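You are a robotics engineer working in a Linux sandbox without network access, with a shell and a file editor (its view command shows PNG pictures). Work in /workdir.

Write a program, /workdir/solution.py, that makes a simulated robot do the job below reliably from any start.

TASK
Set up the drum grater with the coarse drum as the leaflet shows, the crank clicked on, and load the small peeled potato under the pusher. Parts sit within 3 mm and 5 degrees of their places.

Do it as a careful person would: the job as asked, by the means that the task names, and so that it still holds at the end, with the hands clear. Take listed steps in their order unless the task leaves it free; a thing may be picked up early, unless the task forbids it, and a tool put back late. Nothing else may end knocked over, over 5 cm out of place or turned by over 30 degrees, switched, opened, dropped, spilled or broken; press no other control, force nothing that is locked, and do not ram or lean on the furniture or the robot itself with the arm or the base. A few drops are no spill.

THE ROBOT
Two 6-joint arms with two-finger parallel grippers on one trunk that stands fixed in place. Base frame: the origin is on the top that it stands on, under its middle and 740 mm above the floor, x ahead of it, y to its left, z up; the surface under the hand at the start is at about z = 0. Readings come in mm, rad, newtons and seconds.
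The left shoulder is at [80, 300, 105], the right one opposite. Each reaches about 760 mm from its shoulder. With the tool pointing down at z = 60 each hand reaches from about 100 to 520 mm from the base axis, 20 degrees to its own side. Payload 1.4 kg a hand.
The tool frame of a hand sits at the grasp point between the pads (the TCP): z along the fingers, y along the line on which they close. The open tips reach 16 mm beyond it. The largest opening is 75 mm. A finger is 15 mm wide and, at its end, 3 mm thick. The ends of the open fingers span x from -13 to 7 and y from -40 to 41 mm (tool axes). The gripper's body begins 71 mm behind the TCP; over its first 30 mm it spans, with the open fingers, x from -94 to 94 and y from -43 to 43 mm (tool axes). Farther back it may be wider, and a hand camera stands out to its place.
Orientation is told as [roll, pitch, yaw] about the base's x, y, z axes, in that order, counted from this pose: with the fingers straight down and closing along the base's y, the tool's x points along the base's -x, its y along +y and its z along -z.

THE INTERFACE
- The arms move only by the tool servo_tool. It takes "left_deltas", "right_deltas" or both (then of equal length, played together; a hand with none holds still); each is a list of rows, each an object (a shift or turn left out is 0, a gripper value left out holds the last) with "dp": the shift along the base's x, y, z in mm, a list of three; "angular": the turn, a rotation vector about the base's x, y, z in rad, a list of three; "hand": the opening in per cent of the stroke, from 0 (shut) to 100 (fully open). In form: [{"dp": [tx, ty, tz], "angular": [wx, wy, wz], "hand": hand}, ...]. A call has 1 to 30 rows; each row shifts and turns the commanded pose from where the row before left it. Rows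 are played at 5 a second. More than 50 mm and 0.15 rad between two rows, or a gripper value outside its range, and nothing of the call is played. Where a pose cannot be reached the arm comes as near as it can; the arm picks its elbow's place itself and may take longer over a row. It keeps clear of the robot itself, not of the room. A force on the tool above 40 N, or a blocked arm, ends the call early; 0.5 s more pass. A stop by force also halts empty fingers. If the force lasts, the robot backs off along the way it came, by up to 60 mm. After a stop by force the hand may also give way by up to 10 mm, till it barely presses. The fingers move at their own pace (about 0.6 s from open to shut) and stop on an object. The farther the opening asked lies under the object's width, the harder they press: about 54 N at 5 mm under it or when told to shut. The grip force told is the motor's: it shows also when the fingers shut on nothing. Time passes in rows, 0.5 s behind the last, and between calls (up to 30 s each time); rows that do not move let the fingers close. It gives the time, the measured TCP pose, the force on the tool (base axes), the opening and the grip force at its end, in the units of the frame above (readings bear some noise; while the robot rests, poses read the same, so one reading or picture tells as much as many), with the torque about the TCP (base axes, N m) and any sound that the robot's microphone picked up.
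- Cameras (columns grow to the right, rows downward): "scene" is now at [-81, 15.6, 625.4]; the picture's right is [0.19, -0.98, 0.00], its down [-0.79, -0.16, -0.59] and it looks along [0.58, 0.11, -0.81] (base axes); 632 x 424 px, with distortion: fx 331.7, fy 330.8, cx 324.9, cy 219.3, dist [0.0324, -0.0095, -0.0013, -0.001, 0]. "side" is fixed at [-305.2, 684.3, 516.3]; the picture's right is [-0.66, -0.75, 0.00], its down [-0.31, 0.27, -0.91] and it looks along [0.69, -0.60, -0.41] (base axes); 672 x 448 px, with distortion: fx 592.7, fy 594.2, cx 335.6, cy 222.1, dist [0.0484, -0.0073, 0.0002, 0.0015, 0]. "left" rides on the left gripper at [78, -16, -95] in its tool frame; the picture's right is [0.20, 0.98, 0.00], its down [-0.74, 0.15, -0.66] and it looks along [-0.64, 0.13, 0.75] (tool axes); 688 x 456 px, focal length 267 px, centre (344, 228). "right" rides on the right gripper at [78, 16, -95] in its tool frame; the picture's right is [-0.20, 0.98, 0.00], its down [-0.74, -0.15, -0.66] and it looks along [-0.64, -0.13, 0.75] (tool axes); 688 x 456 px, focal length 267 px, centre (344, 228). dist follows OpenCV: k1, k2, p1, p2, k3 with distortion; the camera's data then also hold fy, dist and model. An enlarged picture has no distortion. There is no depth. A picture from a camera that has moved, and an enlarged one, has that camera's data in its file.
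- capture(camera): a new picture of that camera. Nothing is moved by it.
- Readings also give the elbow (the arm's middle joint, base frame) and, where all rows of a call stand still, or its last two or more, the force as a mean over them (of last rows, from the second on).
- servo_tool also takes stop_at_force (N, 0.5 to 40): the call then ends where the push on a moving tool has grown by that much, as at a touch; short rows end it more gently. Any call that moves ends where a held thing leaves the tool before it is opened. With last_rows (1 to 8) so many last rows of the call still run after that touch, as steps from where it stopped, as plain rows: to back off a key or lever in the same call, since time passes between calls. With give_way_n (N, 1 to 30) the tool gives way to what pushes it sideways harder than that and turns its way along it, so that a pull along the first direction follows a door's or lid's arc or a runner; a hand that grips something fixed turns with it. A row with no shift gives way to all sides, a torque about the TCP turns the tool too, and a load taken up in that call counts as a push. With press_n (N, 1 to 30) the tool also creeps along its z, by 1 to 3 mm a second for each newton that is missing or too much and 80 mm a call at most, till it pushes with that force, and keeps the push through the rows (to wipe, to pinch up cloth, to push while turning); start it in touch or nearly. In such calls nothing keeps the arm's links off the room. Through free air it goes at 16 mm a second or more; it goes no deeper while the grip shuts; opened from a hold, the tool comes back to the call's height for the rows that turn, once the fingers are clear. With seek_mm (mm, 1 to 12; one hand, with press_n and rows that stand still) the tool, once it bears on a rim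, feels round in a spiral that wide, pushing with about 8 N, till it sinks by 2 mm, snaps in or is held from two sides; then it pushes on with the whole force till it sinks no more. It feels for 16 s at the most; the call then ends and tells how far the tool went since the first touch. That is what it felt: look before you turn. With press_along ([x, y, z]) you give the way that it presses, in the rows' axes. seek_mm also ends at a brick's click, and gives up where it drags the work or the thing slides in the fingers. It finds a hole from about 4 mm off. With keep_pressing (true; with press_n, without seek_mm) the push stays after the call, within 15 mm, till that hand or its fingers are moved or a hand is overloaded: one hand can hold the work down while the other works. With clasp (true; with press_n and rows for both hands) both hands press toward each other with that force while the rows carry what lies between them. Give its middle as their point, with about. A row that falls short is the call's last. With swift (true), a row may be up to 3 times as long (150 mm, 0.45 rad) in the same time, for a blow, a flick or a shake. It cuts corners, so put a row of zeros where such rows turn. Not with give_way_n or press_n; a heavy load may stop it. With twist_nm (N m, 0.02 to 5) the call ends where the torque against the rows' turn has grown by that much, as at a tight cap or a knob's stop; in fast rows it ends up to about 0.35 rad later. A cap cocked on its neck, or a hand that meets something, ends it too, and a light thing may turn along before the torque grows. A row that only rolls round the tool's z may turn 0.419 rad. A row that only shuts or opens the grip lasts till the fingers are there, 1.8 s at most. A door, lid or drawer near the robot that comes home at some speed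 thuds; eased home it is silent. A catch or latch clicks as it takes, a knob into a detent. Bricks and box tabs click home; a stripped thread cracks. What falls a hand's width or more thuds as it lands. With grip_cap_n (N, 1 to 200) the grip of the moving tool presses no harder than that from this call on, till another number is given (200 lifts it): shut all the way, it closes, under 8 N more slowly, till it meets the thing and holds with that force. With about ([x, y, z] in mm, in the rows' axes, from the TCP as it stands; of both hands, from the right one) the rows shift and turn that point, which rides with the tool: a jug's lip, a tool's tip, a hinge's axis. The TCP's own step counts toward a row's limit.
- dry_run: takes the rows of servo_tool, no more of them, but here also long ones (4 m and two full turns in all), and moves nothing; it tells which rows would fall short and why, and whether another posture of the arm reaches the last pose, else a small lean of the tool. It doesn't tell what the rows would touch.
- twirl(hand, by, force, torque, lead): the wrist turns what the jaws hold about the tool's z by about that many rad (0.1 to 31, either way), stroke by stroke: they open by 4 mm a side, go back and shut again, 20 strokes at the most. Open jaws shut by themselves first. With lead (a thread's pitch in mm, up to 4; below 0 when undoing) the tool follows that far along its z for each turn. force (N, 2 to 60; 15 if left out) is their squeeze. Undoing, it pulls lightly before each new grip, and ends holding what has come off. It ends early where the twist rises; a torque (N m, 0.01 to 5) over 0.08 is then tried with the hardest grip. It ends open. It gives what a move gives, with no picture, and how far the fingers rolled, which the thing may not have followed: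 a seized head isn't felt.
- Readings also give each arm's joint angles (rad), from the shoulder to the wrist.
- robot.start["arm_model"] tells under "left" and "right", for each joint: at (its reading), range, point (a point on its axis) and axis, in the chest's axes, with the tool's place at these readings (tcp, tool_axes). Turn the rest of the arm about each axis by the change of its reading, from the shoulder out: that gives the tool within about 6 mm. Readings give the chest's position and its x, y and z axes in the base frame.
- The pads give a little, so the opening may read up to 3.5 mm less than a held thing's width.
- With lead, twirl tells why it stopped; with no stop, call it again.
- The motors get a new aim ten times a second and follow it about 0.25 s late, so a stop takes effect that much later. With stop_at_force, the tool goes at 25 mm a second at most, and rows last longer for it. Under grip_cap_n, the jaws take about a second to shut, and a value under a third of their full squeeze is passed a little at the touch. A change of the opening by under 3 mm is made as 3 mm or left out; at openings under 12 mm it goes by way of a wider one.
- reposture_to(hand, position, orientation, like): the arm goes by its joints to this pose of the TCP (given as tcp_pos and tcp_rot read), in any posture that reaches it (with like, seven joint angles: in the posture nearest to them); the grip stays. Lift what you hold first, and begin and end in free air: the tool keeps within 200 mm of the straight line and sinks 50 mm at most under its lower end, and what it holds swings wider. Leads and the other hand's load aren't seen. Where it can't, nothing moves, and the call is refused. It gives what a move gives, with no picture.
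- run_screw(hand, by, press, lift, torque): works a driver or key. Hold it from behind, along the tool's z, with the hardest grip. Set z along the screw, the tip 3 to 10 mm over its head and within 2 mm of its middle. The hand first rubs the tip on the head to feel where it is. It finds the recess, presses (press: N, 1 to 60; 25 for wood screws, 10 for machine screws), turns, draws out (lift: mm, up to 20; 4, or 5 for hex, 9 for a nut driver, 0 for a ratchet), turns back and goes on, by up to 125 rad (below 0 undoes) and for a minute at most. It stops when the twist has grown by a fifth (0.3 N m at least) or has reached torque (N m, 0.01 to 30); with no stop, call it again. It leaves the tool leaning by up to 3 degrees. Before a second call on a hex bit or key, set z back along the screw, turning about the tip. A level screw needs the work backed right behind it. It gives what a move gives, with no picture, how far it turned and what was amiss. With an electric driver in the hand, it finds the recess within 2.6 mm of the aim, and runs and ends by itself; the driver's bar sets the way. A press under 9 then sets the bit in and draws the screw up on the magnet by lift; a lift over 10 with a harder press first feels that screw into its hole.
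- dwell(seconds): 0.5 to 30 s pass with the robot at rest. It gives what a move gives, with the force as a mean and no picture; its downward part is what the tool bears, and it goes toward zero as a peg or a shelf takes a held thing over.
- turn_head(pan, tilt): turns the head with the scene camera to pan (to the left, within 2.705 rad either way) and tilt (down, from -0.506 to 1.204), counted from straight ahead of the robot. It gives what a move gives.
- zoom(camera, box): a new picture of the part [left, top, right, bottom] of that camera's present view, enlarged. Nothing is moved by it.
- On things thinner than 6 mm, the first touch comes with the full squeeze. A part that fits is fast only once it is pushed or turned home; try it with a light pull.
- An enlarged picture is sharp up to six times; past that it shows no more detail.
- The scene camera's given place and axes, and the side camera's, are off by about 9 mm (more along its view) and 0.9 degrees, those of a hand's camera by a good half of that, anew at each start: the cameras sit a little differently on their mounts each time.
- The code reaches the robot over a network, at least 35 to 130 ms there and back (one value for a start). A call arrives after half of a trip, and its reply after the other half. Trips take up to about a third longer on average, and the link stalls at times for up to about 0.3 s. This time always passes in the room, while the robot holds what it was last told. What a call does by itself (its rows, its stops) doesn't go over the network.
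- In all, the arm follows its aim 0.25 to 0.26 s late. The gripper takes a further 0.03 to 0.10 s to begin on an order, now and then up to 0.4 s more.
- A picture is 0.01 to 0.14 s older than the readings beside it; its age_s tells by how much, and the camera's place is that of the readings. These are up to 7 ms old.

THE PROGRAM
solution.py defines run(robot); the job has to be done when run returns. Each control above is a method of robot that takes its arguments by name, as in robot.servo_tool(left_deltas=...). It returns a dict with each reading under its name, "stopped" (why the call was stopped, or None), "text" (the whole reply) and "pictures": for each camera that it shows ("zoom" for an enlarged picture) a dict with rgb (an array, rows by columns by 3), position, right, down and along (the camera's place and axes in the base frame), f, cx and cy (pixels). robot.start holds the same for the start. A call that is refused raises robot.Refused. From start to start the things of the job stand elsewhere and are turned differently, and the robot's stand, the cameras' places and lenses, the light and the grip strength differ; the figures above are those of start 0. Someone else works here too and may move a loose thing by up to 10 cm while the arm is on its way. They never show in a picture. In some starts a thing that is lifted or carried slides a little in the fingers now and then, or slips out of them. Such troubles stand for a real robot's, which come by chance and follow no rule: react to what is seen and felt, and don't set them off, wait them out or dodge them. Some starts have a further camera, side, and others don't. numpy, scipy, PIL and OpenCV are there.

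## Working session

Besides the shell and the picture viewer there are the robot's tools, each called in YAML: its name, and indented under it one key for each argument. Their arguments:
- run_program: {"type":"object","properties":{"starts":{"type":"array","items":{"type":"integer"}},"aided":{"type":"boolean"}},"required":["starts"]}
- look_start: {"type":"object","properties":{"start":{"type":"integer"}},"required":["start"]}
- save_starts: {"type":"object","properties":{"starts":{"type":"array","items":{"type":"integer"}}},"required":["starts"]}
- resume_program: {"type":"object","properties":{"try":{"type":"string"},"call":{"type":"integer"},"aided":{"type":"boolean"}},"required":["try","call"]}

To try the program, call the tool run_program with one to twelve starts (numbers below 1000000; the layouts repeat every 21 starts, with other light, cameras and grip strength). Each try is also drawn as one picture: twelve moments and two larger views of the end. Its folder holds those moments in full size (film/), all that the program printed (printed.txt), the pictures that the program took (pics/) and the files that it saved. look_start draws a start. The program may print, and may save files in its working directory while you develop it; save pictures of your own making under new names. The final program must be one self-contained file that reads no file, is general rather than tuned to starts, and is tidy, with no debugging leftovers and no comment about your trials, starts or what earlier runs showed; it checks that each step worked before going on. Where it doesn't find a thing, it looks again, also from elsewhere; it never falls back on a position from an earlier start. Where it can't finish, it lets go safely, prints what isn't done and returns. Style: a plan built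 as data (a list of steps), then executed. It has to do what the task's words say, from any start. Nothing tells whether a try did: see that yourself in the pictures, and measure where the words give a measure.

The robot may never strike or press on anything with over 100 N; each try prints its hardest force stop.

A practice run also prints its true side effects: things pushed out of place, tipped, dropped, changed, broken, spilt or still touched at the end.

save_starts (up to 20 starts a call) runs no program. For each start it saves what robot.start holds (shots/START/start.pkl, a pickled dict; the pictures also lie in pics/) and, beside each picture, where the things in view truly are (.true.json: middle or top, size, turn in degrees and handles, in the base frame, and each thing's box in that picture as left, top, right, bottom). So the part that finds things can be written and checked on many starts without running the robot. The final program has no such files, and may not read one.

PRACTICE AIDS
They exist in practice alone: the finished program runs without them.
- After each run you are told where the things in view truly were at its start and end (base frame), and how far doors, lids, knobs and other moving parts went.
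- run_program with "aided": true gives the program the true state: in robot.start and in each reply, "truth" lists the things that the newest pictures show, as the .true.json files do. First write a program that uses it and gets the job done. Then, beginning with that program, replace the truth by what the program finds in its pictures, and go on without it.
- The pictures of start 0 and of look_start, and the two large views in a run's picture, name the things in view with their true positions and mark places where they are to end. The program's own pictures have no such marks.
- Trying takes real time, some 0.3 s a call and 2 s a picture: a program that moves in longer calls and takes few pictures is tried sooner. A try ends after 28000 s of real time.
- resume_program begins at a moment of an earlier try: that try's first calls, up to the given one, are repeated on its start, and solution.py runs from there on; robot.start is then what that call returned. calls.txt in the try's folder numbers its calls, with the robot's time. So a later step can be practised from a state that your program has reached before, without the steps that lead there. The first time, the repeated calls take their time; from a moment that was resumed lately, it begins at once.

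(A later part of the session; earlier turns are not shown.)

```bash
cd /workdir; cat src/g_arm.py src/i_grasp.py
```

```text
# ----------------------------------------------------------------------------
# Moving the arms
# ----------------------------------------------------------------------------

LOG = []  # DEV
STROKE = 75.0
STIFFNESS = np.array([80, 80, 80, 10, 10, 10]) * 1e3      # N mm per rad
DEAD_BAND = np.array([5.5, 15.5, 15, 16, 14, 10]) * 1e-3  # rad: how far a joint stops short of its aim
SCATTER = np.array([1.9, 2.8, 3.7, 3.4, 2.9, 2.4]) * 1e-3  # rad: how much that varies from move to move
BACKLASH = np.array([2.7, 0, 0, 0, 0, 0]) * 1e-3          # rad, to either side, where gravity does not take it up
LASTING_ERROR, PASSING_ERROR = 1.1 * DEG, 0.35 * DEG      # of a joint's reading
NO_WRENCH = np.zeros(6)
BACKING = 3.0                                             # N: how much harder than the push a backer pushes


class Trouble(Exception):
    """Something went wrong that another go may mend."""


def succeeds(action, *arguments):
    """Runs an action; a trouble in it is told, and ends only that action."""
    try:
        action(*arguments)
    except Trouble as trouble:
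        print('Trouble: %s.' % trouble)
        return False
    return True


def wrench_at(hand, point, force, torque=(0, 0, 0)):
    """A force at a point and a torque, as a wrench about the tool."""
    return np.concatenate([force, np.cross(point - hand[:3, 3], force) + torque])


class Arm:
    """One arm: where it truly is, and the aims that bring its soft, sticky joints elsewhere."""

    def __init__(self, side, reply):
        self.side, self.held = side, None
        self.hand, self.links = Frame(side + ' hand'), Frame(side + ' arm')
        self.camera = Frame(side, camera_mount(side), parent=self.hand)
        self.aim = self.read = inverse(side, read_pose(reply, side))[0]
        self.heading, self.lash, self.shy = np.zeros(6), np.zeros(6), 0.0
        self.lag = np.column_stack([np.zeros(6), DEAD_BAND])
        self.lag_spread = np.tile(np.diag([0.004, 0.002]) ** 2, (6, 1, 1))
        self.errors = np.zeros(12)
        self.spread = np.diag(np.repeat([LASTING_ERROR, PASSING_ERROR], 6) ** 2)
        self.update(reply)

    @property
    def offset(self):
        return self.errors[:6] + self.errors[6:]

    @property
    def q(self):
        return self.read + self.offset + self.lash

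    def update(self, reply):
        read = inverse(self.side, read_pose(reply, self.side))[0]
        self.moved = read - self.read
        self.lash = np.clip(self.lash - self.moved, -BACKLASH, BACKLASH)
        self.lag_spread[:, 0, 0] += 0.003 ** 2 * np.linalg.norm(self.moved)
        keep = np.concatenate([np.ones(6), np.full(6, math.exp(-np.linalg.norm(self.moved) / 0.7))])
        self.errors = keep * self.errors
        self.spread = np.outer(keep, keep) * self.spread + np.diag((1 - keep ** 2) * PASSING_ERROR ** 2)
        self.read, self.opening = read, float(np.clip(reply[self.side + '_opening'], 0, STROKE))
        self.force = np.array(reply[self.side + '_ft_force'])
        self.place()

    def place(self):
        both = np.hstack([np.eye(6), np.eye(6)])
        self.root = np.linalg.cholesky(both @ self.spread @ both.T + np.eye(6) * (0.04 * DEG) ** 2)
        self.hand.local, self.hand.shape = forward(self.side, self.q), hand_shape(self.side, round(self.opening))
        self.hand.slack = jacobian(self.side, self.q) @ self.root
        self.links.shape = Balls(link_centres(self.side, self.q), LINK_RADII)

    def learn(self, u, covariance):
        """Takes in what a picture has told about the hand's pose, in units of its slack."""
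        gain = self.spread @ np.vstack([np.eye(6), np.eye(6)]) @ np.linalg.inv(self.root).T
        self.errors = self.errors + gain @ u
        self.spread = self.spread - gain @ (np.eye(6) - covariance) @ gain.T
        self.place()

    def solve(self, T):
        q, room = inverse(self.side, T)
        if np.min(room) < 0:
            raise Trouble('the %s hand cannot reach there' % self.side)
        return q

    def load(self):
        """The wrench that bears what the hand holds."""
        if self.held is None:
            return NO_WRENCH
        return wrench_at(self.hand.T, self.held.centre, WEIGHTS[self.held.name] * Z)

    def rows(self, postures, wrench):
        """Rows that lead through the postures, aiming past the joints' friction."""
        wrench = wrench + self.load()
        last, aim, rows = self.q, forward(self.side, self.aim), []
        moving = np.ptp([last, *postures], axis=0) > 0.0012
        self.heading, self.run = np.zeros(6), np.zeros(6)
        for q in postures:
            change, last = q - last, q
            heading = moving * np.where(np.abs(change) > 2e-4, np.sign(change), self.heading)
            self.run = np.where(heading == self.heading, self.run, 0) + np.abs(change)
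            self.heading, self.bend = heading, jacobian(self.side, q).T @ wrench / STIFFNESS
            past = self.lag[:, 0] + np.where(heading, (self.lag[:, 1] + BACKLASH) * heading, -self.lash)
            self.aim = np.clip(q - self.offset + past + self.bend, Q_LOW, Q_HIGH)
            step = step_to(aim, forward(self.side, self.aim))
            count = int(max(np.linalg.norm(step[:3]) / 49, np.linalg.norm(step[3:]) / 0.147)) + 1
            rows += [{'dp': (step[:3] / count).tolist(), 'angular': (step[3:] / count).tolist()}] * count
            aim = forward(self.side, self.aim)
        return rows

    def adapt(self):
        """Learns each joint's sag and dead band from where a move through free air has left it."""
        for j, heading in enumerate(self.heading):
            h, spread = np.array([1, heading]), self.lag_spread[j]
            surprise = self.aim[j] - self.bend[j] - self.read[j] - h @ self.lag[j]
            if surprise * heading > 0 or self.run[j] > 0.002 < self.moved[j] * heading or self.run[j] > 0.02:
                gain = spread @ h / (h @ spread @ h + SCATTER[j] ** 2)
                self.lag[j] += gain * surprise
                self.lag_spread[j] = spread - np.outer(gain, h @ spread) + np.eye(2) * 0.0003 ** 2

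    def lose_aim(self):
        """After a stop, the aim lies about where the arm is."""
        self.aim, self.lag[:, 0] = self.read, 0
        self.lag_spread[:, 0, 0] += 0.01 ** 2

    def mended(self, T, point, weights):
        """A posture nearer to a pose by as few joints as will do, since each joint that moves adds scatter."""
        here = self.hand.T @ pose(point)
        J = jacobian(self.side, self.q)
        J[:3] += np.cross(J[3:].T, here[:3, 3] - self.hand.T[:3, 3]).T
        J, miss, choices = weights @ J, weights @ step_to(here, T @ pose(point)), []
        for used in itertools.product((0, 1), repeat=6):
            change = np.linalg.lstsq(J * used, miss, rcond=None)[0]
            scatter = 0.5 * ((J * used * SCATTER) ** 2).sum()
            choices.append((((J @ change - miss) ** 2).sum() + scatter + 300 * change @ change, used, change))
        return self.q + min(choices, key=lambda choice: choice[:2])[2]

    def along_joints(self, goal, pace=1.0):
        """Postures on the straight way in joint space, slow at both ends."""
        poses = forward(self.side, np.linspace(self.q, goal, 9))
        mm, rad = 8 * np.max([gap(A, B) for A, B in zip(poses, poses[1:])], 0)
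        count = int(1.5 * max(mm / 40, rad / 0.12) / pace) + 2
        t = np.arange(1, count + 1) / count
        return self.q + (3 * t ** 2 - 2 * t ** 3)[:, None] * (goal - self.q)

    def along_line(self, T, stride=8.0, partly=False):
        """Postures on the straight way to a pose of the hand; if partly, only as far as the arm reaches."""
        step = step_to(self.hand.T, T)
        count = int(max(np.linalg.norm(step[:3]) / stride, np.linalg.norm(step[3:]) * 180 / stride)) + 1
        poses = np.array([nudged(self.hand.T, step * k / count) for k in range(1, count + 1)])
        if partly:
            q, room = inverse(self.side, poses)
            return [self.q, *q[np.cumprod(room > -0.01) > 0]]
        return self.solve(poses)


class Body:
    """Both arms, and the calls that move them."""

    def __init__(self, robot):
        self.robot, self.clicks = robot, 0
        self.arms = {side: Arm(side, robot.start) for side in SIDE}

    def note(self, reply):
        for arm in self.arms.values():
            arm.update(reply)
        self.clicks += bool(re.search(r'heard.*(snap|click)', reply['text']))
        return reply

    def play(self, paths, wrenches=None):
        """Plays postures for one arm or both; with wrenches the arms are taken to be in touch."""
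        rows = {arm: arm.rows(path, (wrenches or {}).get(arm, NO_WRENCH)) for arm, path in paths.items()}
        count = max(map(len, rows.values()))
        for first in range(0, count, 30):
            reply = self.note(self.robot.servo_tool(**{
                arm.side + '_deltas': (own + [{}] * (count - len(own)))[first:first + 30]
                for arm, own in rows.items()}))
            cut = re.search(r'.*(stopped|out of reach|short by).*', reply['text'])
            if cut or reply['stopped']:
                for arm in rows:
                    arm.lose_aim()
                    arm.shy += 12 * ("robot's body" in reply['text'])
                raise Trouble('a move ended early: %s' % (reply['stopped'] or cut.group(0)))
        for arm in paths if wrenches is None else ():
            arm.adapt()

    def line(self, arm, T, stride=8.0, partly=False):
        self.play({arm: arm.along_line(T, stride, partly)})

    def settle(self, arm, T, point=(0, 0, 0), way=(0, 0, 0)):
        """Goes to a pose, and mends it till a point of the hand's frame lies right, above all across a way.

        Gives how far off the hand stays.
        """
        weights = np.diag([1, 1, 1, 45, 45, 45.0])
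        weights[:3, :3] -= 0.65 * np.outer(way, way)
        if gap(arm.hand.T, T)[0] > 5:
            self.line(arm, T, 5)
        offs = []
        for count in range(7):
            q = arm.mended(T, point, weights)
            offs.append(np.linalg.norm(weights @ step_to(arm.hand.T @ pose(point), T @ pose(point))))
            LOG.append('(%.1f' % offs[-1] + (' F%.0f)' % np.linalg.norm(arm.force) if offs[-1] > 2 else ')'))  # DEV
            is_blocked = count >= 2 and min(offs[-3:]) > 2 and np.ptp(offs[-3:]) < 0.8
            if count == 6 or offs[-1] < 0.55 or is_blocked or np.abs(q - arm.q).max() < 0.0012:
                break
            self.play({arm: [q]})
        return offs[-1]

    def advance(self, arm, goal, way, lead, limit, blend, backer=None):
        """Feels its way along a line toward a pose, pushing harder while it sticks; gives how far short it ends.

        lead is the point of the hand's frame that pushes, limit(distance) the hardest push at a
        distance from the goal, and blend(distance) how much of its drift off the line is mended.
        A backer is an arm that bears on the work from the other side and pushes back.
        """
        force, stuck, rubbing, stand, clicks = 0.0, 0, 0.0, backer and backer.q, self.clicks
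        while stuck < 2 and self.clicks == clicks:
            tip = apply(arm.hand.T, lead)
            left = way @ (apply(goal, lead) - tip)
            if left < 0.4:
                break
            stride = min(left + 0.5, 3.0 if force or left < 10 or blend(left) == 1 else 6)
            drift = step_to(arm.hand.T @ pose(lead), shifted(goal, -left * way) @ pose(lead))
            T = shifted(nudged(arm.hand.T @ pose(lead), blend(left) * drift), stride * way) @ pose(-lead)
            paths, wrenches = {arm: arm.along_line(T, 3)}, {arm: wrench_at(T, apply(T, lead), force * way)}
            if backer:
                paths[backer] = [stand]
                wrenches[backer] = wrench_at(backer.hand.T, apply(T, lead), -(force + BACKING) * way)
            self.play(paths, wrenches)
            moved, felt = way @ (apply(arm.hand.T, lead) - tip), -arm.force @ way
            LOG.append('%.1f/%.0f/%.0f' % (left, force, felt) + ('/%.0f' % (backer.force @ way) if backer else ''))  # DEV
            is_enough = max(force, felt - rubbing) >= limit(left)
            stuck = stuck + 1 if moved < 0.25 * stride and is_enough else 0
            if moved > 0.7 * stride and not force:
                rubbing = np.clip(felt, 0, 2)
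            if moved < 0.4 * stride and not is_enough:
                force += max(1.0, 0.3 * force)
            elif moved > 1.1 * stride:
                force = max(0.0, 0.6 * force - 0.5)
            force = min(force, limit(left))
        return way @ (apply(goal, lead) - apply(arm.hand.T, lead))

    def drag(self, arm, poses, wrench, free, most):
        """Leads a thing that drags through poses, pulling along the free axes as much as it lags."""
        wrench = wrench.copy()
        for T in poses:
            self.play({arm: arm.along_line(T, 6)}, {arm: wrench})
            J = jacobian(arm.side, arm.q)
            give = (J / STIFFNESS @ J.T)[np.ix_(free, free)]
            lag = step_to(arm.hand.T, T)[free]
            wrench[free] = np.clip(wrench[free] + 0.5 * np.linalg.solve(give, lag), -most, most)
            LOG.append(str(np.round(lag * [1, 1, 57][:len(lag)])) + str(np.round(wrench[free])))  # DEV

    def relax(self, *arms):
        """Takes the tension out of arms that are in touch."""
        for _ in range(1 + any(np.linalg.norm(arm.force) > 7 for arm in arms)):
            self.play({arm: [arm.q, arm.q] for arm in arms}, {})

    def fingers(self, arms, opening, force=200):
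        rows = [{'hand': float(np.clip(100 * opening / STROKE, 0, 100))}, {}, {}]
        self.note(self.robot.servo_tool(**{arm.side + '_deltas': rows for arm in arms}, grip_cap_n=force))
# ----------------------------------------------------------------------------
# Choosing how to hold a part
# ----------------------------------------------------------------------------

def round_pinches(point, axis, width, depths, step=30):
    return [(point, T[:3, :3] @ np.roll(axis, 1), width, depths) for T in spins(axis, step, 180)]


KNOB = at(44, 0, -52)
# Where a part can be pinched: the point, the line of closing, the width, and how far toward the tips it lies.
PINCHES = {
    'base': [(at(45, 0, 66), X, 49.4, (-4,)), (at(45, 0, 66), Y, 47.4, (-4,))],
    'bowl': [(at(48, 0, 36), unit((1, 0, -0.14)), 2, (0,))],
    'housing': [(at(z=z), across, width, (-4, 3)) for z in (110, 125, 140) for across, width in ((X, 58), (Y, 54))]
    + [(at(x, 0, 62), Y, 63.4, (0,)) for x in (-22, 0, 22)],
    'pin': [(at(9), Y, 18, (4, 7, 9.5)), (at(6), Y, 18, (9.5,)), (at(52), Y, 7.1, (9.5,)), (at(60), Y, 7.1, (9.5,))],
    'drum': [(at(4), Y, 59, (1, 5)), (at(45), Y, 52.6, (3,))],
    'crank': round_pinches(KNOB, X, 21.8, (5, 9), 15),
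    'potato': [(at(), Y, 42, (6,)), (at(), X, 46, (6,))],
    'pusher': round_pinches(at(z=69), Z, 29.6, (0, 4), 15)
    + [(at(z=26), X, 49.2, (2,)), (at(z=26), Y, 45.4, (2,))],
}
# The directions that may point up when a part is set down.
STEADY = {'bowl': [Z], 'housing': [Z, X], 'pin': [Z], 'drum': [X], 'crank': [Y, -Y], 'potato': [Z],
          'pusher': [Z]}
SPARE = {'bowl': 26, 'base': 26, 'pin': 20, 'crank': 14}    # how much wider than the part the fingers open
# Where the fingertips push a part home, and their opening.
PUSHES = {'pin': (at(), 0), 'drum': (at(), 49), 'crank': (at(24), 0), 'housing': (at(z=156), 47), 'pusher': (at(z=74), 0)}
LIFT, STAND_OFF, REGRASP = 45.0, 18.0, 9.0
# A hand's pose in a part's frame, with how far behind it the hand is well clear of the part.
Grip = collections.namedtuple('Grip', 'local point width opening back cost')


def hand_gap(side, opening, G, shape):
    """How clear a hand at G stays of a shape."""
    points = np.concatenate(hand_skin(side, opening))
    return min(shape.height_over(apply(G, points), 12).min(),
               hand_shape(side, opening).height_over(apply(inv(G), shape.skin(6)), 12).min())


@functools.lru_cache(maxsize=None)
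def grips(name, side):
    """The ways in which a hand can close on a part, as poses in the part's frame."""
    shape, found = SHAPES[name], []
    for point, across, width, depths in PINCHES[name]:
        opening, first = int(min(STROKE, width + SPARE.get(name, 20))), unit(np.cross(across, (0.6, 0.8, 0) if across[2] ** 2 > 0.5 else Z))
        for T, sign, depth in itertools.product(spins(across, 10), (1, -1), depths):
            G = frame(point, T[:3, :3] @ first, sign * across) @ pose(at(1.5 - 0.3 * depth, 0, -depth))
            if hand_gap(side, int(width + 3), G, shape) > -0.6 and all(
                    hand_gap(side, opening, G @ pose(-back * Z), shape) > 4 for back in (-3, 20, 40)):
                x, y, z = apply(inv(G), shape.skin(6)).T
                nearest = (z + np.maximum(0, -x - 4))[(x < 20) & (np.abs(y) < opening / 2 + 20)].min()
                found.append(Grip(G, point, width, opening, max(48, 34 - nearest), 0.1 * max(depth, 0)))
    return found


@functools.lru_cache(maxsize=None)
def pushes(name, side):
    """The ways in which the fingertips can bear on a part to push it home."""
    (point, opening), seat = PUSHES[name], SEATS[name]
    way, found = seat.way @ seat.local[:3, :3], []
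    straight = frame(at(), way, Y)
    rolls = spins(Z, {'crank': 15, 'housing': 90, 'pusher': 15}.get(name, 360))
    corners = Shape(*finger_solids(opening)).corners
    for roll, ahead, aside in itertools.product(rolls, range(-30, 61, 10), range(-45, 46, 15) if opening == 0 else [0]):
        G = straight @ roll @ turn(-ahead * DEG * Y) @ turn(aside * DEG * X)
        placed = apply(G, corners)
        leading = placed[placed @ way > (placed @ way).max() - 0.5]
        G = shifted(G, point - (leading.min(0) + leading.max(0)) / 2)
        if all(hand_gap(side, opening, shifted(G, -back * way), SHAPES[name]) > 0.6 * back for back in (2, 8)):
            found.append(Grip(G, point, opening, opening, 40, 5 * (1 - G[:3, 2] @ way)))
    return found


def prospects(arm, name, ways, poses, travel, obstacles, strict=1.0):
    """The cost of each way to hold a part at each of its poses, where it also has to travel straight."""
    H = poses[:, None] @ np.array([way.local for way in ways])
    stops = np.array([H, H @ np.array([pose(-way.back * Z) for way in ways]), shifted(H, travel)])
    q, room = inverse(arm.side, stops)
    room = room.min(0)
    lever = poses[:, None, :3, :3] @ np.array([SHAPES[name].centre - way.point for way in ways])[..., None]
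    twist = WEIGHTS[name] * np.abs((np.cross(lever[..., 0], Z) * H[..., :3, 1]).sum(-1))
    cost = np.where(room > 0.07 * strict, 0.15 / np.maximum(room, 0.01) + twist / 40, np.inf)
    cost += np.array([way.cost for way in ways])
    others = [o for o in obstacles if o.name != arm.side + ' plate']
    for opening, width in {(way.opening, way.width) for way in ways}:
        alike = np.array([(way.opening, way.width) == (opening, width) for way in ways])
        fingers, rest = hand_skin(arm.side, int(opening))
        fingers, shut = fingers + Z, finger_skin(int(width)) + Z
        for k, points, least in ((0, rest, 6), (0, fingers, 1.5), (0, shut, 1.5), (0, None, 8), (1, rest, 6),
                                 (1, fingers, 3), (1, None, 8), (2, rest, 6), (2, None, 8)):
            open_ = np.isfinite(cost) & alike
            if not open_.any():
                break
            if points is None:
                links = link_centres(arm.side, q[k][open_])
                own = own_clearance(apply(stops[k][open_], np.vstack([fingers[::4], rest])), links) - arm.shy
                clear = np.minimum(clearance(links[:, 1:], others, LINK_RADII[1:]), own - 8)
            else:
                clear = clearance(apply(stops[k][open_], points), obstacles)
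            cost[open_] += np.where(clear > least * strict, 0.8 * max(least, 3) / np.maximum(clear, 0.1), np.inf)
    return cost


def goals(name, parent_pose):
    """The poses at which a part may be let go on its seat, their costs, and the way back from them."""
    seat = SEATS[name]
    way = parent_pose[:3, :3] @ seat.way
    T = shifted(parent_pose @ seat.local, -seat.short * way)
    back = -(seat.clear - seat.short + STAND_OFF) * way
    if name == 'crank':
        angles = np.arange(-110, 111, 10) * DEG
        return np.array([T @ turn(a * X) for a in angles]), np.abs(angles), back
    if name == 'potato':
        angles = np.arange(-90, 90, 30) * DEG
        return (np.concatenate([variants(name, T @ turn(a * Z)) for a in angles]),
                np.repeat(np.abs(angles), len(TURNS[name])), back)
    return variants(name, T), np.zeros(len(variants(name, T))), back


def rest_poses(name, spots):
    """The poses in which a part can be set down at these spots, each with some of its variants."""
    return np.array([variants(name, resting(SHAPES[name], up, spot, yaw * DEG))[::3] for spot in spots
                     for up in STEADY[name] for yaw in range(0, 360, 20 if name != 'bowl' else 360)])


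def choose(thing, parent_pose, obstacles, spots):
    """The arm and grip for the first leg of a part's way to its seat, and where that leg ends if not there.

    obstacles holds what each arm has to keep clear of. Where no grip suits both ends, the part is
    set down on the way, twice at the most.
    """
    name, arms = thing.name, list(obstacles)
    ways = {arm: grips(name, arm.side) for arm in arms}
    starts, (ends, extra, back) = variants(name, thing.T), goals(name, parent_pose)
    first = {a: prospects(a, name, ways[a], starts, LIFT * Z, obstacles[a]) for a in arms}
    last = {a: (prospects(a, name, ways[a], ends, back, obstacles[a]) + extra[:, None]).min(0) for a in arms}
    onward, via = dict(last), {}
    if min((first[a] + last[a]).min() for a in arms) > 2 * REGRASP:
        rests = rest_poses(name, spots())
        between = {a: prospects(a, name, ways[a], rests.reshape(-1, 4, 4), LIFT * Z, obstacles[a])
                   .reshape(*rests.shape[:2], -1) for a in arms if len(rests)}
        for _ in range(2 if between else 0):
            after = np.min([(between[a] + onward[a]).min((1, 2)) for a in arms], 0) + REGRASP
            via = {a: (between[a] + after[:, None, None]).reshape(-1, len(ways[a])) for a in arms}
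            onward = {a: np.minimum(last[a], via[a].min(0)) for a in arms}
    arm = min(arms, key=lambda a: (first[a] + onward[a]).min())
    total = first[arm] + onward[arm]
    if not np.isfinite(total.min()):
        raise Trouble('no hand can bring the %s to its place' % name)
    start, k = np.unravel_index(total.argmin(), total.shape)
    rest = None if last[arm][k] <= onward[arm][k] else rests.reshape(-1, 4, 4)[via[arm][:, k].argmin()]
    LOG.append(np.round((first[arm].min(), first[arm][start, k], onward[arm][k]), 1))  # DEV
    return arm, ways[arm][k], starts[start], rest
```

```bash
cd /workdir; cat src/h_sight.py
```

```text
# ----------------------------------------------------------------------------
# Finding things and keeping track of them
# ----------------------------------------------------------------------------

HEAD_AIM = {'pan': -0.1, 'tilt': 0.95}
CELL = 100.0
CELLS = [at(x, y) for x in np.arange(50, 651, CELL) for y in np.arange(-600, 601, CELL)]
FLAT = ('board', 'leaflet', 'base')
PARTS = ('fine drum', 'housing', 'bowl', 'drum', 'pusher', 'potato', 'crank', 'pin')
LOOK_ALIKE = {'housing': turn(math.pi * Z), 'pusher': turn(math.pi / 2 * Z)}
# A thing's telling colour, the least of it that shows (square mm), and the least support for a find.
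SIGNS = {'board': ('wood', 9000, 0.3), 'leaflet': ('black', 300, 0.3), 'base': ('green', 4500, 0.4),
         'drum': ('red', 300, 0.4), 'fine drum': ('yellow', 300, 0.4), 'pusher': ('green', 1200, 0.4),
         'potato': ('potato', 300, 0.4), 'crank': ('green', 250, 0.4), 'pin': ('red', 80, 0.4),
         'housing': ('cream', 3000, 0.35), 'bowl': ('steel', 3000, 0.4)}


def root_of(covariance):
    values, vectors = np.linalg.eigh(covariance)
    return vectors * np.sqrt(np.where(values > 1e-10, values, 0))


def widened(S, more):
    return root_of(S @ S.T + more @ more.T)


def loosened(thing, more, about=None):
    """A thing's slack and more, with turns about a point of its parent's frame; turns that don't show are left out."""
    more = more.copy()
    if about is not None:
        more[:3] += np.cross(more[3:].T, thing.local[:3, 3] - about).T
    S = widened(thing.slack, more)
    if thing.name in ROUND:
        axis = thing.local[:3, :3] @ ROUND[thing.name]
        S[3:] -= (np.eye(3) if thing.name == 'potato' else np.outer(axis, axis)) @ S[3:]
    return S


def loosen(thing, more, about=None):
    thing.slack = loosened(thing, more, about)


def reseat(thing, memory=0.0, along=0.5):
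    """Draws what is believed of a seated part back into its seat's play, keeping a share of the rest."""
    seat, T = SEATS[thing.name], in_line(thing)
    thing.local, thing.slack = nudged(T, memory * step_to(T, thing.local)), memory * thing.slack
    way, fresh = np.abs(seat.way), math.sqrt(1 - memory ** 2)
    loosen(thing, slack(along * way + fresh * seat.play * (1 - way), fresh * 1.2 + way * along * (thing.name == 'crank')))


def age(thing, along=0.5):
    """Lets a thing have shifted a little since it was last seen."""
    if on_seat(thing) and thing.name != 'bowl':
        reseat(thing, 0.7, along)
    else:
        loosen(thing, level_slack(0.7, 0.4) if thing.name in FLAT else slack((0.5, 0.5, 0.3), 0.5))


def astray(thing):
    """The slack for a thing that is not just where it was: slid in the fingers, along its seat, or on the table."""
    if on_seat(thing):
        return loosened(thing, slack(1.5 + 5 * np.abs(SEATS[thing.name].way), 4))
    if thing.parent:
        return loosened(thing, slack((8, 2, 8), (5, 14, 5)), at())
    return loosened(thing, level_slack(10, 7) if thing.name in FLAT else slack((11, 11, 3), (5, 5, 13)))


def stitch(whole, tiles, size):
    """One picture, size times as large, from enlarged tiles of different brightness."""
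    wanted = cv2.resize(whole.rgb, None, fx=size, fy=size).astype(np.float32)
    total, weight = np.zeros_like(wanted), np.full(wanted.shape[:2], 1e-6, np.float32)
    middle = size * (whole.middle + 0.5)
    for tile in tiles:
        k, rgb = size * whole.f / tile['f'], np.asarray(tile['rgb'], np.float32)
        M = np.column_stack([k * np.eye(2), middle - 0.5 - k * (np.array([tile['cx'], tile['cy']]) - 0.5)])
        fade = np.minimum(cv2.distanceTransform(np.pad(np.ones(rgb.shape[:2], np.uint8), 1), cv2.DIST_C, 3), 40)
        fade = cv2.warpAffine(fade[1:-1, 1:-1] - 1, M, weight.shape[::-1])
        rgb = cv2.warpAffine(rgb, M, weight.shape[::-1])
        a, b = wanted[fade > 0][::37, 1], rgb[fade > 0][::37, 1]
        plain = (np.maximum(a, b) < 240) & (np.minimum(a, b) > 30)
        total += rgb * fade[..., None] * (np.median(a[plain] / b[plain]) if plain.any() else 1)
        weight += fade
    return {'rgb': total / weight[..., None], 'f': size * whole.f, 'cx': middle[0], 'cy': middle[1]}


class Sight:
    """What is known of where things are, and the looks that keep it true."""

    def __init__(self, body):
        self.body, self.robot, self.arms = body, body.robot, list(body.arms.values())
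        self.things, self.head, self.whole, self.view, self.cradles = [], Frame('scene'), {}, None, {}
        self.plates = [Frame(side + ' plate', pose(column(side) * [1, 1, 0]), SHAPES['plate']) for side in SIDE]
        for arm in self.arms:
            self.whole[arm.camera] = View(arm.camera, self.robot.capture(camera=arm.side)['pictures'][arm.side])
            arm.camera.slack = slack((5.5, 3, 5.5), 0.35)

    def get(self, name):
        return next((thing for thing in self.things if thing.name == name), None)

    def __getitem__(self, name):
        if not self.get(name):
            raise Trouble('the %s is not to be seen' % name)
        return self.get(name)

    def scenery(self):
        return [*self.things, *self.plates, *(f for arm in self.arms for f in (arm.hand, arm.links))]

    def level(self, spot):
        """The height of the table or board under a spot."""
        boards = [b for b in self.things if b.name == 'board']
        return 10.0 * any(b.shape.height_over(apply(inv(b.T), [at(*spot[:2], 5)]))[0] < 0 for b in boards)

    def note_cradle(self, thing):
        """A part that lies as it was laid out has its cradle under it."""
        rise = thing.T[2, 0]
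        if thing.name in CRADLES and self.level(thing.centre) and (0.2 < rise < 0.5 or thing.name == 'drum' and rise < 0.1):
            self.cradles[thing.name] = Frame('cradle', pose(thing.T[:3, 3] * (1, 1, 0), rot(yaw_of(thing.T) * Z)),
                                             CRADLES[thing.name])

    def panorama(self):
        """The whole table, sharp, from the head."""
        if self.head not in self.whole:
            self.body.note(self.robot.turn_head(**HEAD_AIM))
        picture = self.robot.capture(camera='scene')['pictures']['scene']
        if self.head not in self.whole:
            self.head.local, self.head.slack = camera_pose(picture), slack(9, 0.9)
        whole = self.whole[self.head] = View(self.head, picture)
        tile = whole.size // 3 + (10, 7)
        corners = [(whole.size - tile) * (i, j) // 2 for j in range(3) for i in range(3)]
        tiles = [self.robot.zoom(camera='scene', box=[*c.tolist(), *(c + tile).tolist()]) for c in corners]
        return View(self.head, stitch(whole, [t['pictures']['zoom'] for t in tiles], 3), whole.white)

    def guesses(self, thing, view, ups, cells):
        """The poses in which a thing's lines best match the view, the best first."""
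        colour, area, _ = SIGNS[thing.name]
        shape, found = thing.shape, []
        carried = [t for t in self.things if thing in t.lineage()]
        unclaimed = cv2.integral(view.colours[COLOURS.index(colour)] * self.unclaimed(view, colour))
        for cell in cells:
            spot = cell if thing.name in FLAT else cell + self.level(cell) * Z
            middle = spot + shape.half.min() * Z
            scale = view.f / np.linalg.norm(middle - view.camera.T[:3, 3])
            pixel, reach = view.project(middle), (shape.radius + 0.4 * CELL) * scale
            (x0, y0), (x1, y1) = np.clip([pixel - reach, pixel + reach], 0, view.size).astype(int)
            if unclaimed[y1, x1] - unclaimed[y0, x1] - unclaimed[y1, x0] + unclaimed[y0, x0] < area * scale ** 2:
                continue
            shrink = int(np.clip(shape.radius * scale / 16, 2, 6))
            maps = view.search_maps(shrink)
            reach = np.ceil(np.abs(view.project(middle + 0.55 * CELL * np.array([X + Y, X - Y])) - pixel).max(0) / shrink)
            reach = reach.astype(int)
            for up in ups:
                for yaw in self.headings(thing, up):
                    thing.local = resting(shape, up, spot, yaw)
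                    trace = Trace(view, thing, carried, 110)
                    if len(trace) > 20:
                        index, layers, offsets, weights = template(trace, shrink)
                        score = match_template(maps, layers, (trace.pixels[index] + offsets + 0.5) / shrink - 0.5,
                                               weights, -reach, 2 * reach + 1)
                        best = np.unravel_index(score.argmax(), score.shape)
                        there = pixel + shrink * (best[::-1] - reach)
                        rise = 0 if thing.name in FLAT else self.level(view.on_level(there, middle[2])) - spot[2]
                        place = view.on_level(there, middle[2] + rise)
                        found.append((score[best], shifted(thing.local, place - middle)))
        return [T for _, T in sorted(found, key=lambda item: -item[0])]

    @staticmethod
    def headings(thing, up):
        if thing.name == 'leaflet':
            return np.arange(-12, 13, 4) * DEG
        if thing.name == 'board':
            return np.arange(0, 180, 6) * DEG
        if abs(up @ ROUND.get(thing.name, at())) > 0.9:
            return [0.0]
        return np.arange(0, 360, {'base': 8, 'potato': 90}.get(thing.name, 12)) * DEG

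    def unclaimed(self, view, colour):
        """Where in the view a colour is not that of a thing already found."""
        free = np.ones(view.size[::-1], np.float32)
        for thing in self.things:
            for solid in thing.shape.solids:
                if COLOURS[solid.colour] == colour != 'cream' or thing.name == 'leaflet' and colour != 'cream':
                    outline = cv2.convexHull(view.project(apply(thing.T, solid.corners)).astype(np.int32))
                    cv2.fillConvexPoly(free, outline, 0)
        return free

    def overlap(self, thing):
        """How deep a thing lies in the others."""
        points = apply(thing.T, np.vstack([thing.shape.skin(20), *(s.centre for s in thing.shape.solids)]))
        others = [o for o in self.scenery() + [TRUNK] if o is not thing and o.name != 'board']
        if thing.name in FLAT:
            return max([2 * thing.shape.half[1] - 30 - np.linalg.norm(o.centre - thing.centre)
                        for o in self.things if o.name == thing.name], default=0)
        return -min(o.shape.height_over(apply(inv(o.T), points)).min() for o in others)

    def search(self, thing, view):
        """Looks all over the view for a thing, and adds it to those known."""
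        name, needed, before = thing.name, SIGNS[thing.name][2], thing.local
        cells = [c for c in CELLS if name == 'leaflet' or c[0] < 600]
        best = needed, None
        for ups in RESTS[name]:
            tried = []
            for T in self.guesses(thing, view, ups, cells):
                thing.local = T
                if any(gap(T, U)[0] < 15 and gap(T, U)[1] < 0.35 for U in tried) or self.overlap(thing) > 14:
                    continue
                tried.append(T)
                play = level_slack(10, 5) if name in FLAT else slack((6, 6, 2), (6, 6, 7))
                fit = Fit({thing: play, self.head: self.head.slack * (name in FLAT)}, self.scenery())
                if fit.lock(view, thing, best[0]) and self.overlap(thing) < 8:
                    trace = Trace(view, thing, self.scenery())
                    score = fit.support[view, thing] * min(1, 0.2 + len(trace) / trace.unhidden)
                    best = max(best, (score, thing.local), key=lambda find: find[0])
                fit.set(0 * fit.u)
                if len(tried) == 8:
                    break
            if best[0] > needed + 0.2:
                break
        thing.local = before if best[1] is None else best[1]
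        if best[1] is not None:
            thing.slack = level_slack(12, 2) if name in FLAT else slack(4, 3)
            self.things.append(thing)
        return best[1] is not None

    def keep(self, fit):
        """Stores what a fit has told of each frame."""
        covariance = np.linalg.inv(fit.information)
        for f, (_, S, part) in fit.free.items():
            f.slack = root_of(S @ covariance[part, part] @ S.T)
        for arm in self.arms:
            if arm.hand in fit.free:
                part = fit.free[arm.hand][2]
                arm.learn(fit.u[part], covariance[part, part])

    def calibrate(self, view):
        """Finds where the head's camera truly sits, from the arms' plates and the flat things."""
        flat = [t for t in self.things if t.name in FLAT]
        fit = Fit({self.head: self.head.slack, **{t: t.slack for t in flat},
                   **{p: level_slack(0.5, 0.2) for p in self.plates}}, self.scenery())
        for thing in flat + self.plates:
            fit.lock(view, thing, 0.25)
        fit.finish()
        self.keep(fit)

    def survey(self):
        """Finds again, in a new panorama, all that has been lost or moved; gives the parts not found."""
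        view = self.view = self.panorama()
        for thing in sorted(self.things, key=lambda t: len(t.lineage())):
            if thing in self.things and thing.name != 'leaflet' and not self.confirm(thing, view):
                if thing.name not in FLAT:
                    self.forget(thing)
                else:
                    self.things.remove(thing)
                    if not self.search(thing, view):
                        self.things.append(thing)
        for name in FLAT + PARTS:
            if name == PARTS[0] and np.abs(self.head.slack).max() > 5:
                self.calibrate(view)
            for _ in range(sum(t.name == name for t in self.things), 1 + (name in FLAT[:2])):
                if not self.is_seated(name, view) and not self.search(Frame(name, shape=SHAPES[name]), view):
                    break
        return [name for name in ('base',) + PARTS if not self.get(name)]

    def confirm(self, thing, view):
        """Whether a thing is about where it is taken to be, or too much hidden to tell."""
        trace = Trace(view, thing, self.scenery())
        if on_seat(thing) and thing.name == 'potato':
            return self.hopper_is_loaded(view)
        if len(trace) < 0.4 * trace.unhidden and not on_seat(thing) or any(arm.held is thing for arm in self.arms):
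            return True
        age(thing, 1.5)
        if not on_seat(thing):
            loosen(thing, level_slack(2, 1.5) if thing.name in FLAT else slack((2, 2, 1), 2))
        fit = Fit({thing: thing.slack}, self.scenery())
        if fit.lock(view, thing, SIGNS[thing.name][2]):
            self.keep(fit)
        LOG.append('%s%d' % (thing.name[:3], 100 * fit.support.get((view, thing), 0)))  # DEV
        return bool(fit.pairs)

    def is_seated(self, name, view):
        """Whether a lost part is on its way into its seat; if so, it is known again."""
        seat = SEATS.get(name)
        parent = seat and self.get(seat.on)
        if not parent or parent.name != 'base' and not on_seat(parent):
            return False
        thing, finds = Frame(name, seat.local, SHAPES[name], parent), []
        if name == 'potato':
            finds = [(1, thing.local, thing.slack)] * self.hopper_is_loaded(view)
        else:
            turns = [turn(a * DEG * X) for a in range(-48, 97, 16)] if name == 'crank' else [np.eye(4)]
            for short, T in itertools.product(np.arange(-16 * (name == 'pusher'), seat.touch - 3, 12), turns):
                thing.local, thing.slack = shifted(seat.local @ T, -short * seat.way), np.zeros((6, 6))
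                reseat(thing, 0, 5)
                fit = Fit({thing: thing.slack}, self.scenery())
                if fit.lock(view, thing, SIGNS[name][2]):
                    self.keep(fit)
                    finds.append((fit.support[view, thing], thing.local, thing.slack))
        if finds:
            _, thing.local, thing.slack = max(finds, key=lambda find: find[0])
            self.things.append(thing)
            LOG.append('seated %s %.2f' % (name, _))  # DEV
        return bool(finds)

    def hopper_is_loaded(self, view):
        """Whether the potato shows in the hopper, or holds the pusher up."""
        pusher = self.get('pusher')
        if pusher and on_seat(pusher):
            return bool(miss(pusher)[0] > -10)
        mouth = apply(self['housing'].T, [at(x, y, 156) for x in range(-22, 23, 2) for y in range(-20, 21, 2)])
        share = sample(view.colours[COLOURS.index('potato')], view.project(mouth)).mean()
        LOG.append('hopper %.2f' % share)  # DEV
        return bool(share > 0.08)

    def forget(self, thing):
        self.things = [t for t in self.things if thing not in t.lineage()]

    def is_bare(self, spot, radius):
        """Whether the last panorama shows nothing but table or board round a spot."""
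        pixels = self.view.project(np.vstack([circle(spot, r, Z, 90) for r in np.arange(4, radius, 2.0)]))
        slope = np.hypot(*(sample(s, pixels) for s in self.view.slopes)).max(-1)
        return self.view.inside(pixels).all() and (slope > 6).mean() < 0.004

    def close_up(self, camera, things):
        """An enlarged picture of as much of the things as a camera sees, or None."""
        whole, margin = self.whole[camera], 9 if camera is self.head else 28
        pixels = np.vstack([Trace(whole, thing, self.scenery(), 120).pixels for thing in things])
        if len(pixels) < 16:
            return None
        low, high = pixels.min(0) - margin, pixels.max(0) + margin
        size = np.clip(((high - low) / whole.size).max(), 1 / 6, 1) * whole.size
        corner = np.clip((low + high - size) / 2, 0, whole.size - size)
        box = np.concatenate([corner, corner + size]).astype(int).tolist()
        return View(camera, self.robot.zoom(camera=camera.name, box=box)['pictures']['zoom'], whole.white)

    def look(self, things, cameras, around=(), wide=False):
        """Takes pictures of things and mends all poses by them; things around them help where they show."""
        views = [self.close_up(c, [*things, *around] if wide and c is not self.head else things) for c in cameras]
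        views = [view for view in views if view]
        frames = dict.fromkeys(f for thing in [*things, *around, *cameras] for f in thing.lineage())
        for f in frames:
            if f.shape in SHAPES.values():
                age(f)
        slacks = {f: f.slack for f in frames}
        wider = {**slacks, **{f: astray(f) for f in (*things, *(t.lineage()[-1] for t in things if on_seat(t)))}}
        fit, wanted = match([slacks, wider], self.scenery(), views, things, around)
        self.keep(fit)
        for thing in things:
            if any(t is thing for _, t in wanted) and not any(t is thing for _, t in fit.pairs):
                raise Trouble('the %s is not where it was' % thing.name)
        return fit

    def calibrate_hands(self):
        """Finds where the hands' cameras truly sit, from the fingers at a few openings."""
        fits = {arm: Fit({arm.camera: arm.camera.slack}, []) for arm in self.arms}
        for opening in (STROKE, 40, 12):
            self.body.fingers(self.arms, opening)
            for arm, fit in fits.items():
                fingers = Frame('fingers', shape=Shape(*finger_solids(round(arm.opening, 1))), parent=arm.hand)
                fit.lock(self.close_up(arm.camera, [fingers]), fingers)
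        for fit in fits.values():
            fit.finish()
            self.keep(fit)

    def turns_out_otherwise(self, thing, fit):
        """Whether the pictures of a look fit a thing better the other way round; if so, it is turned."""
        views = [view for view, seen in fit.pairs if seen is thing]
        if thing.name not in LOOK_ALIKE or not views:
            return False
        start, results = thing.local, []
        for change in (np.eye(4), LOOK_ALIKE[thing.name]):
            thing.local = start @ change
            trial = Fit({thing: slack(2, 1.5)}, self.scenery())
            _, support = trial.polish([(view, thing) for view in views], trial.u, trial.information, (3, 1.6, 1))
            results.append((np.mean(list(support.values())), thing.local))
        better = results[1][0] > results[0][0] + 0.025
        thing.local = results[1][1] if better else start
        return better
```

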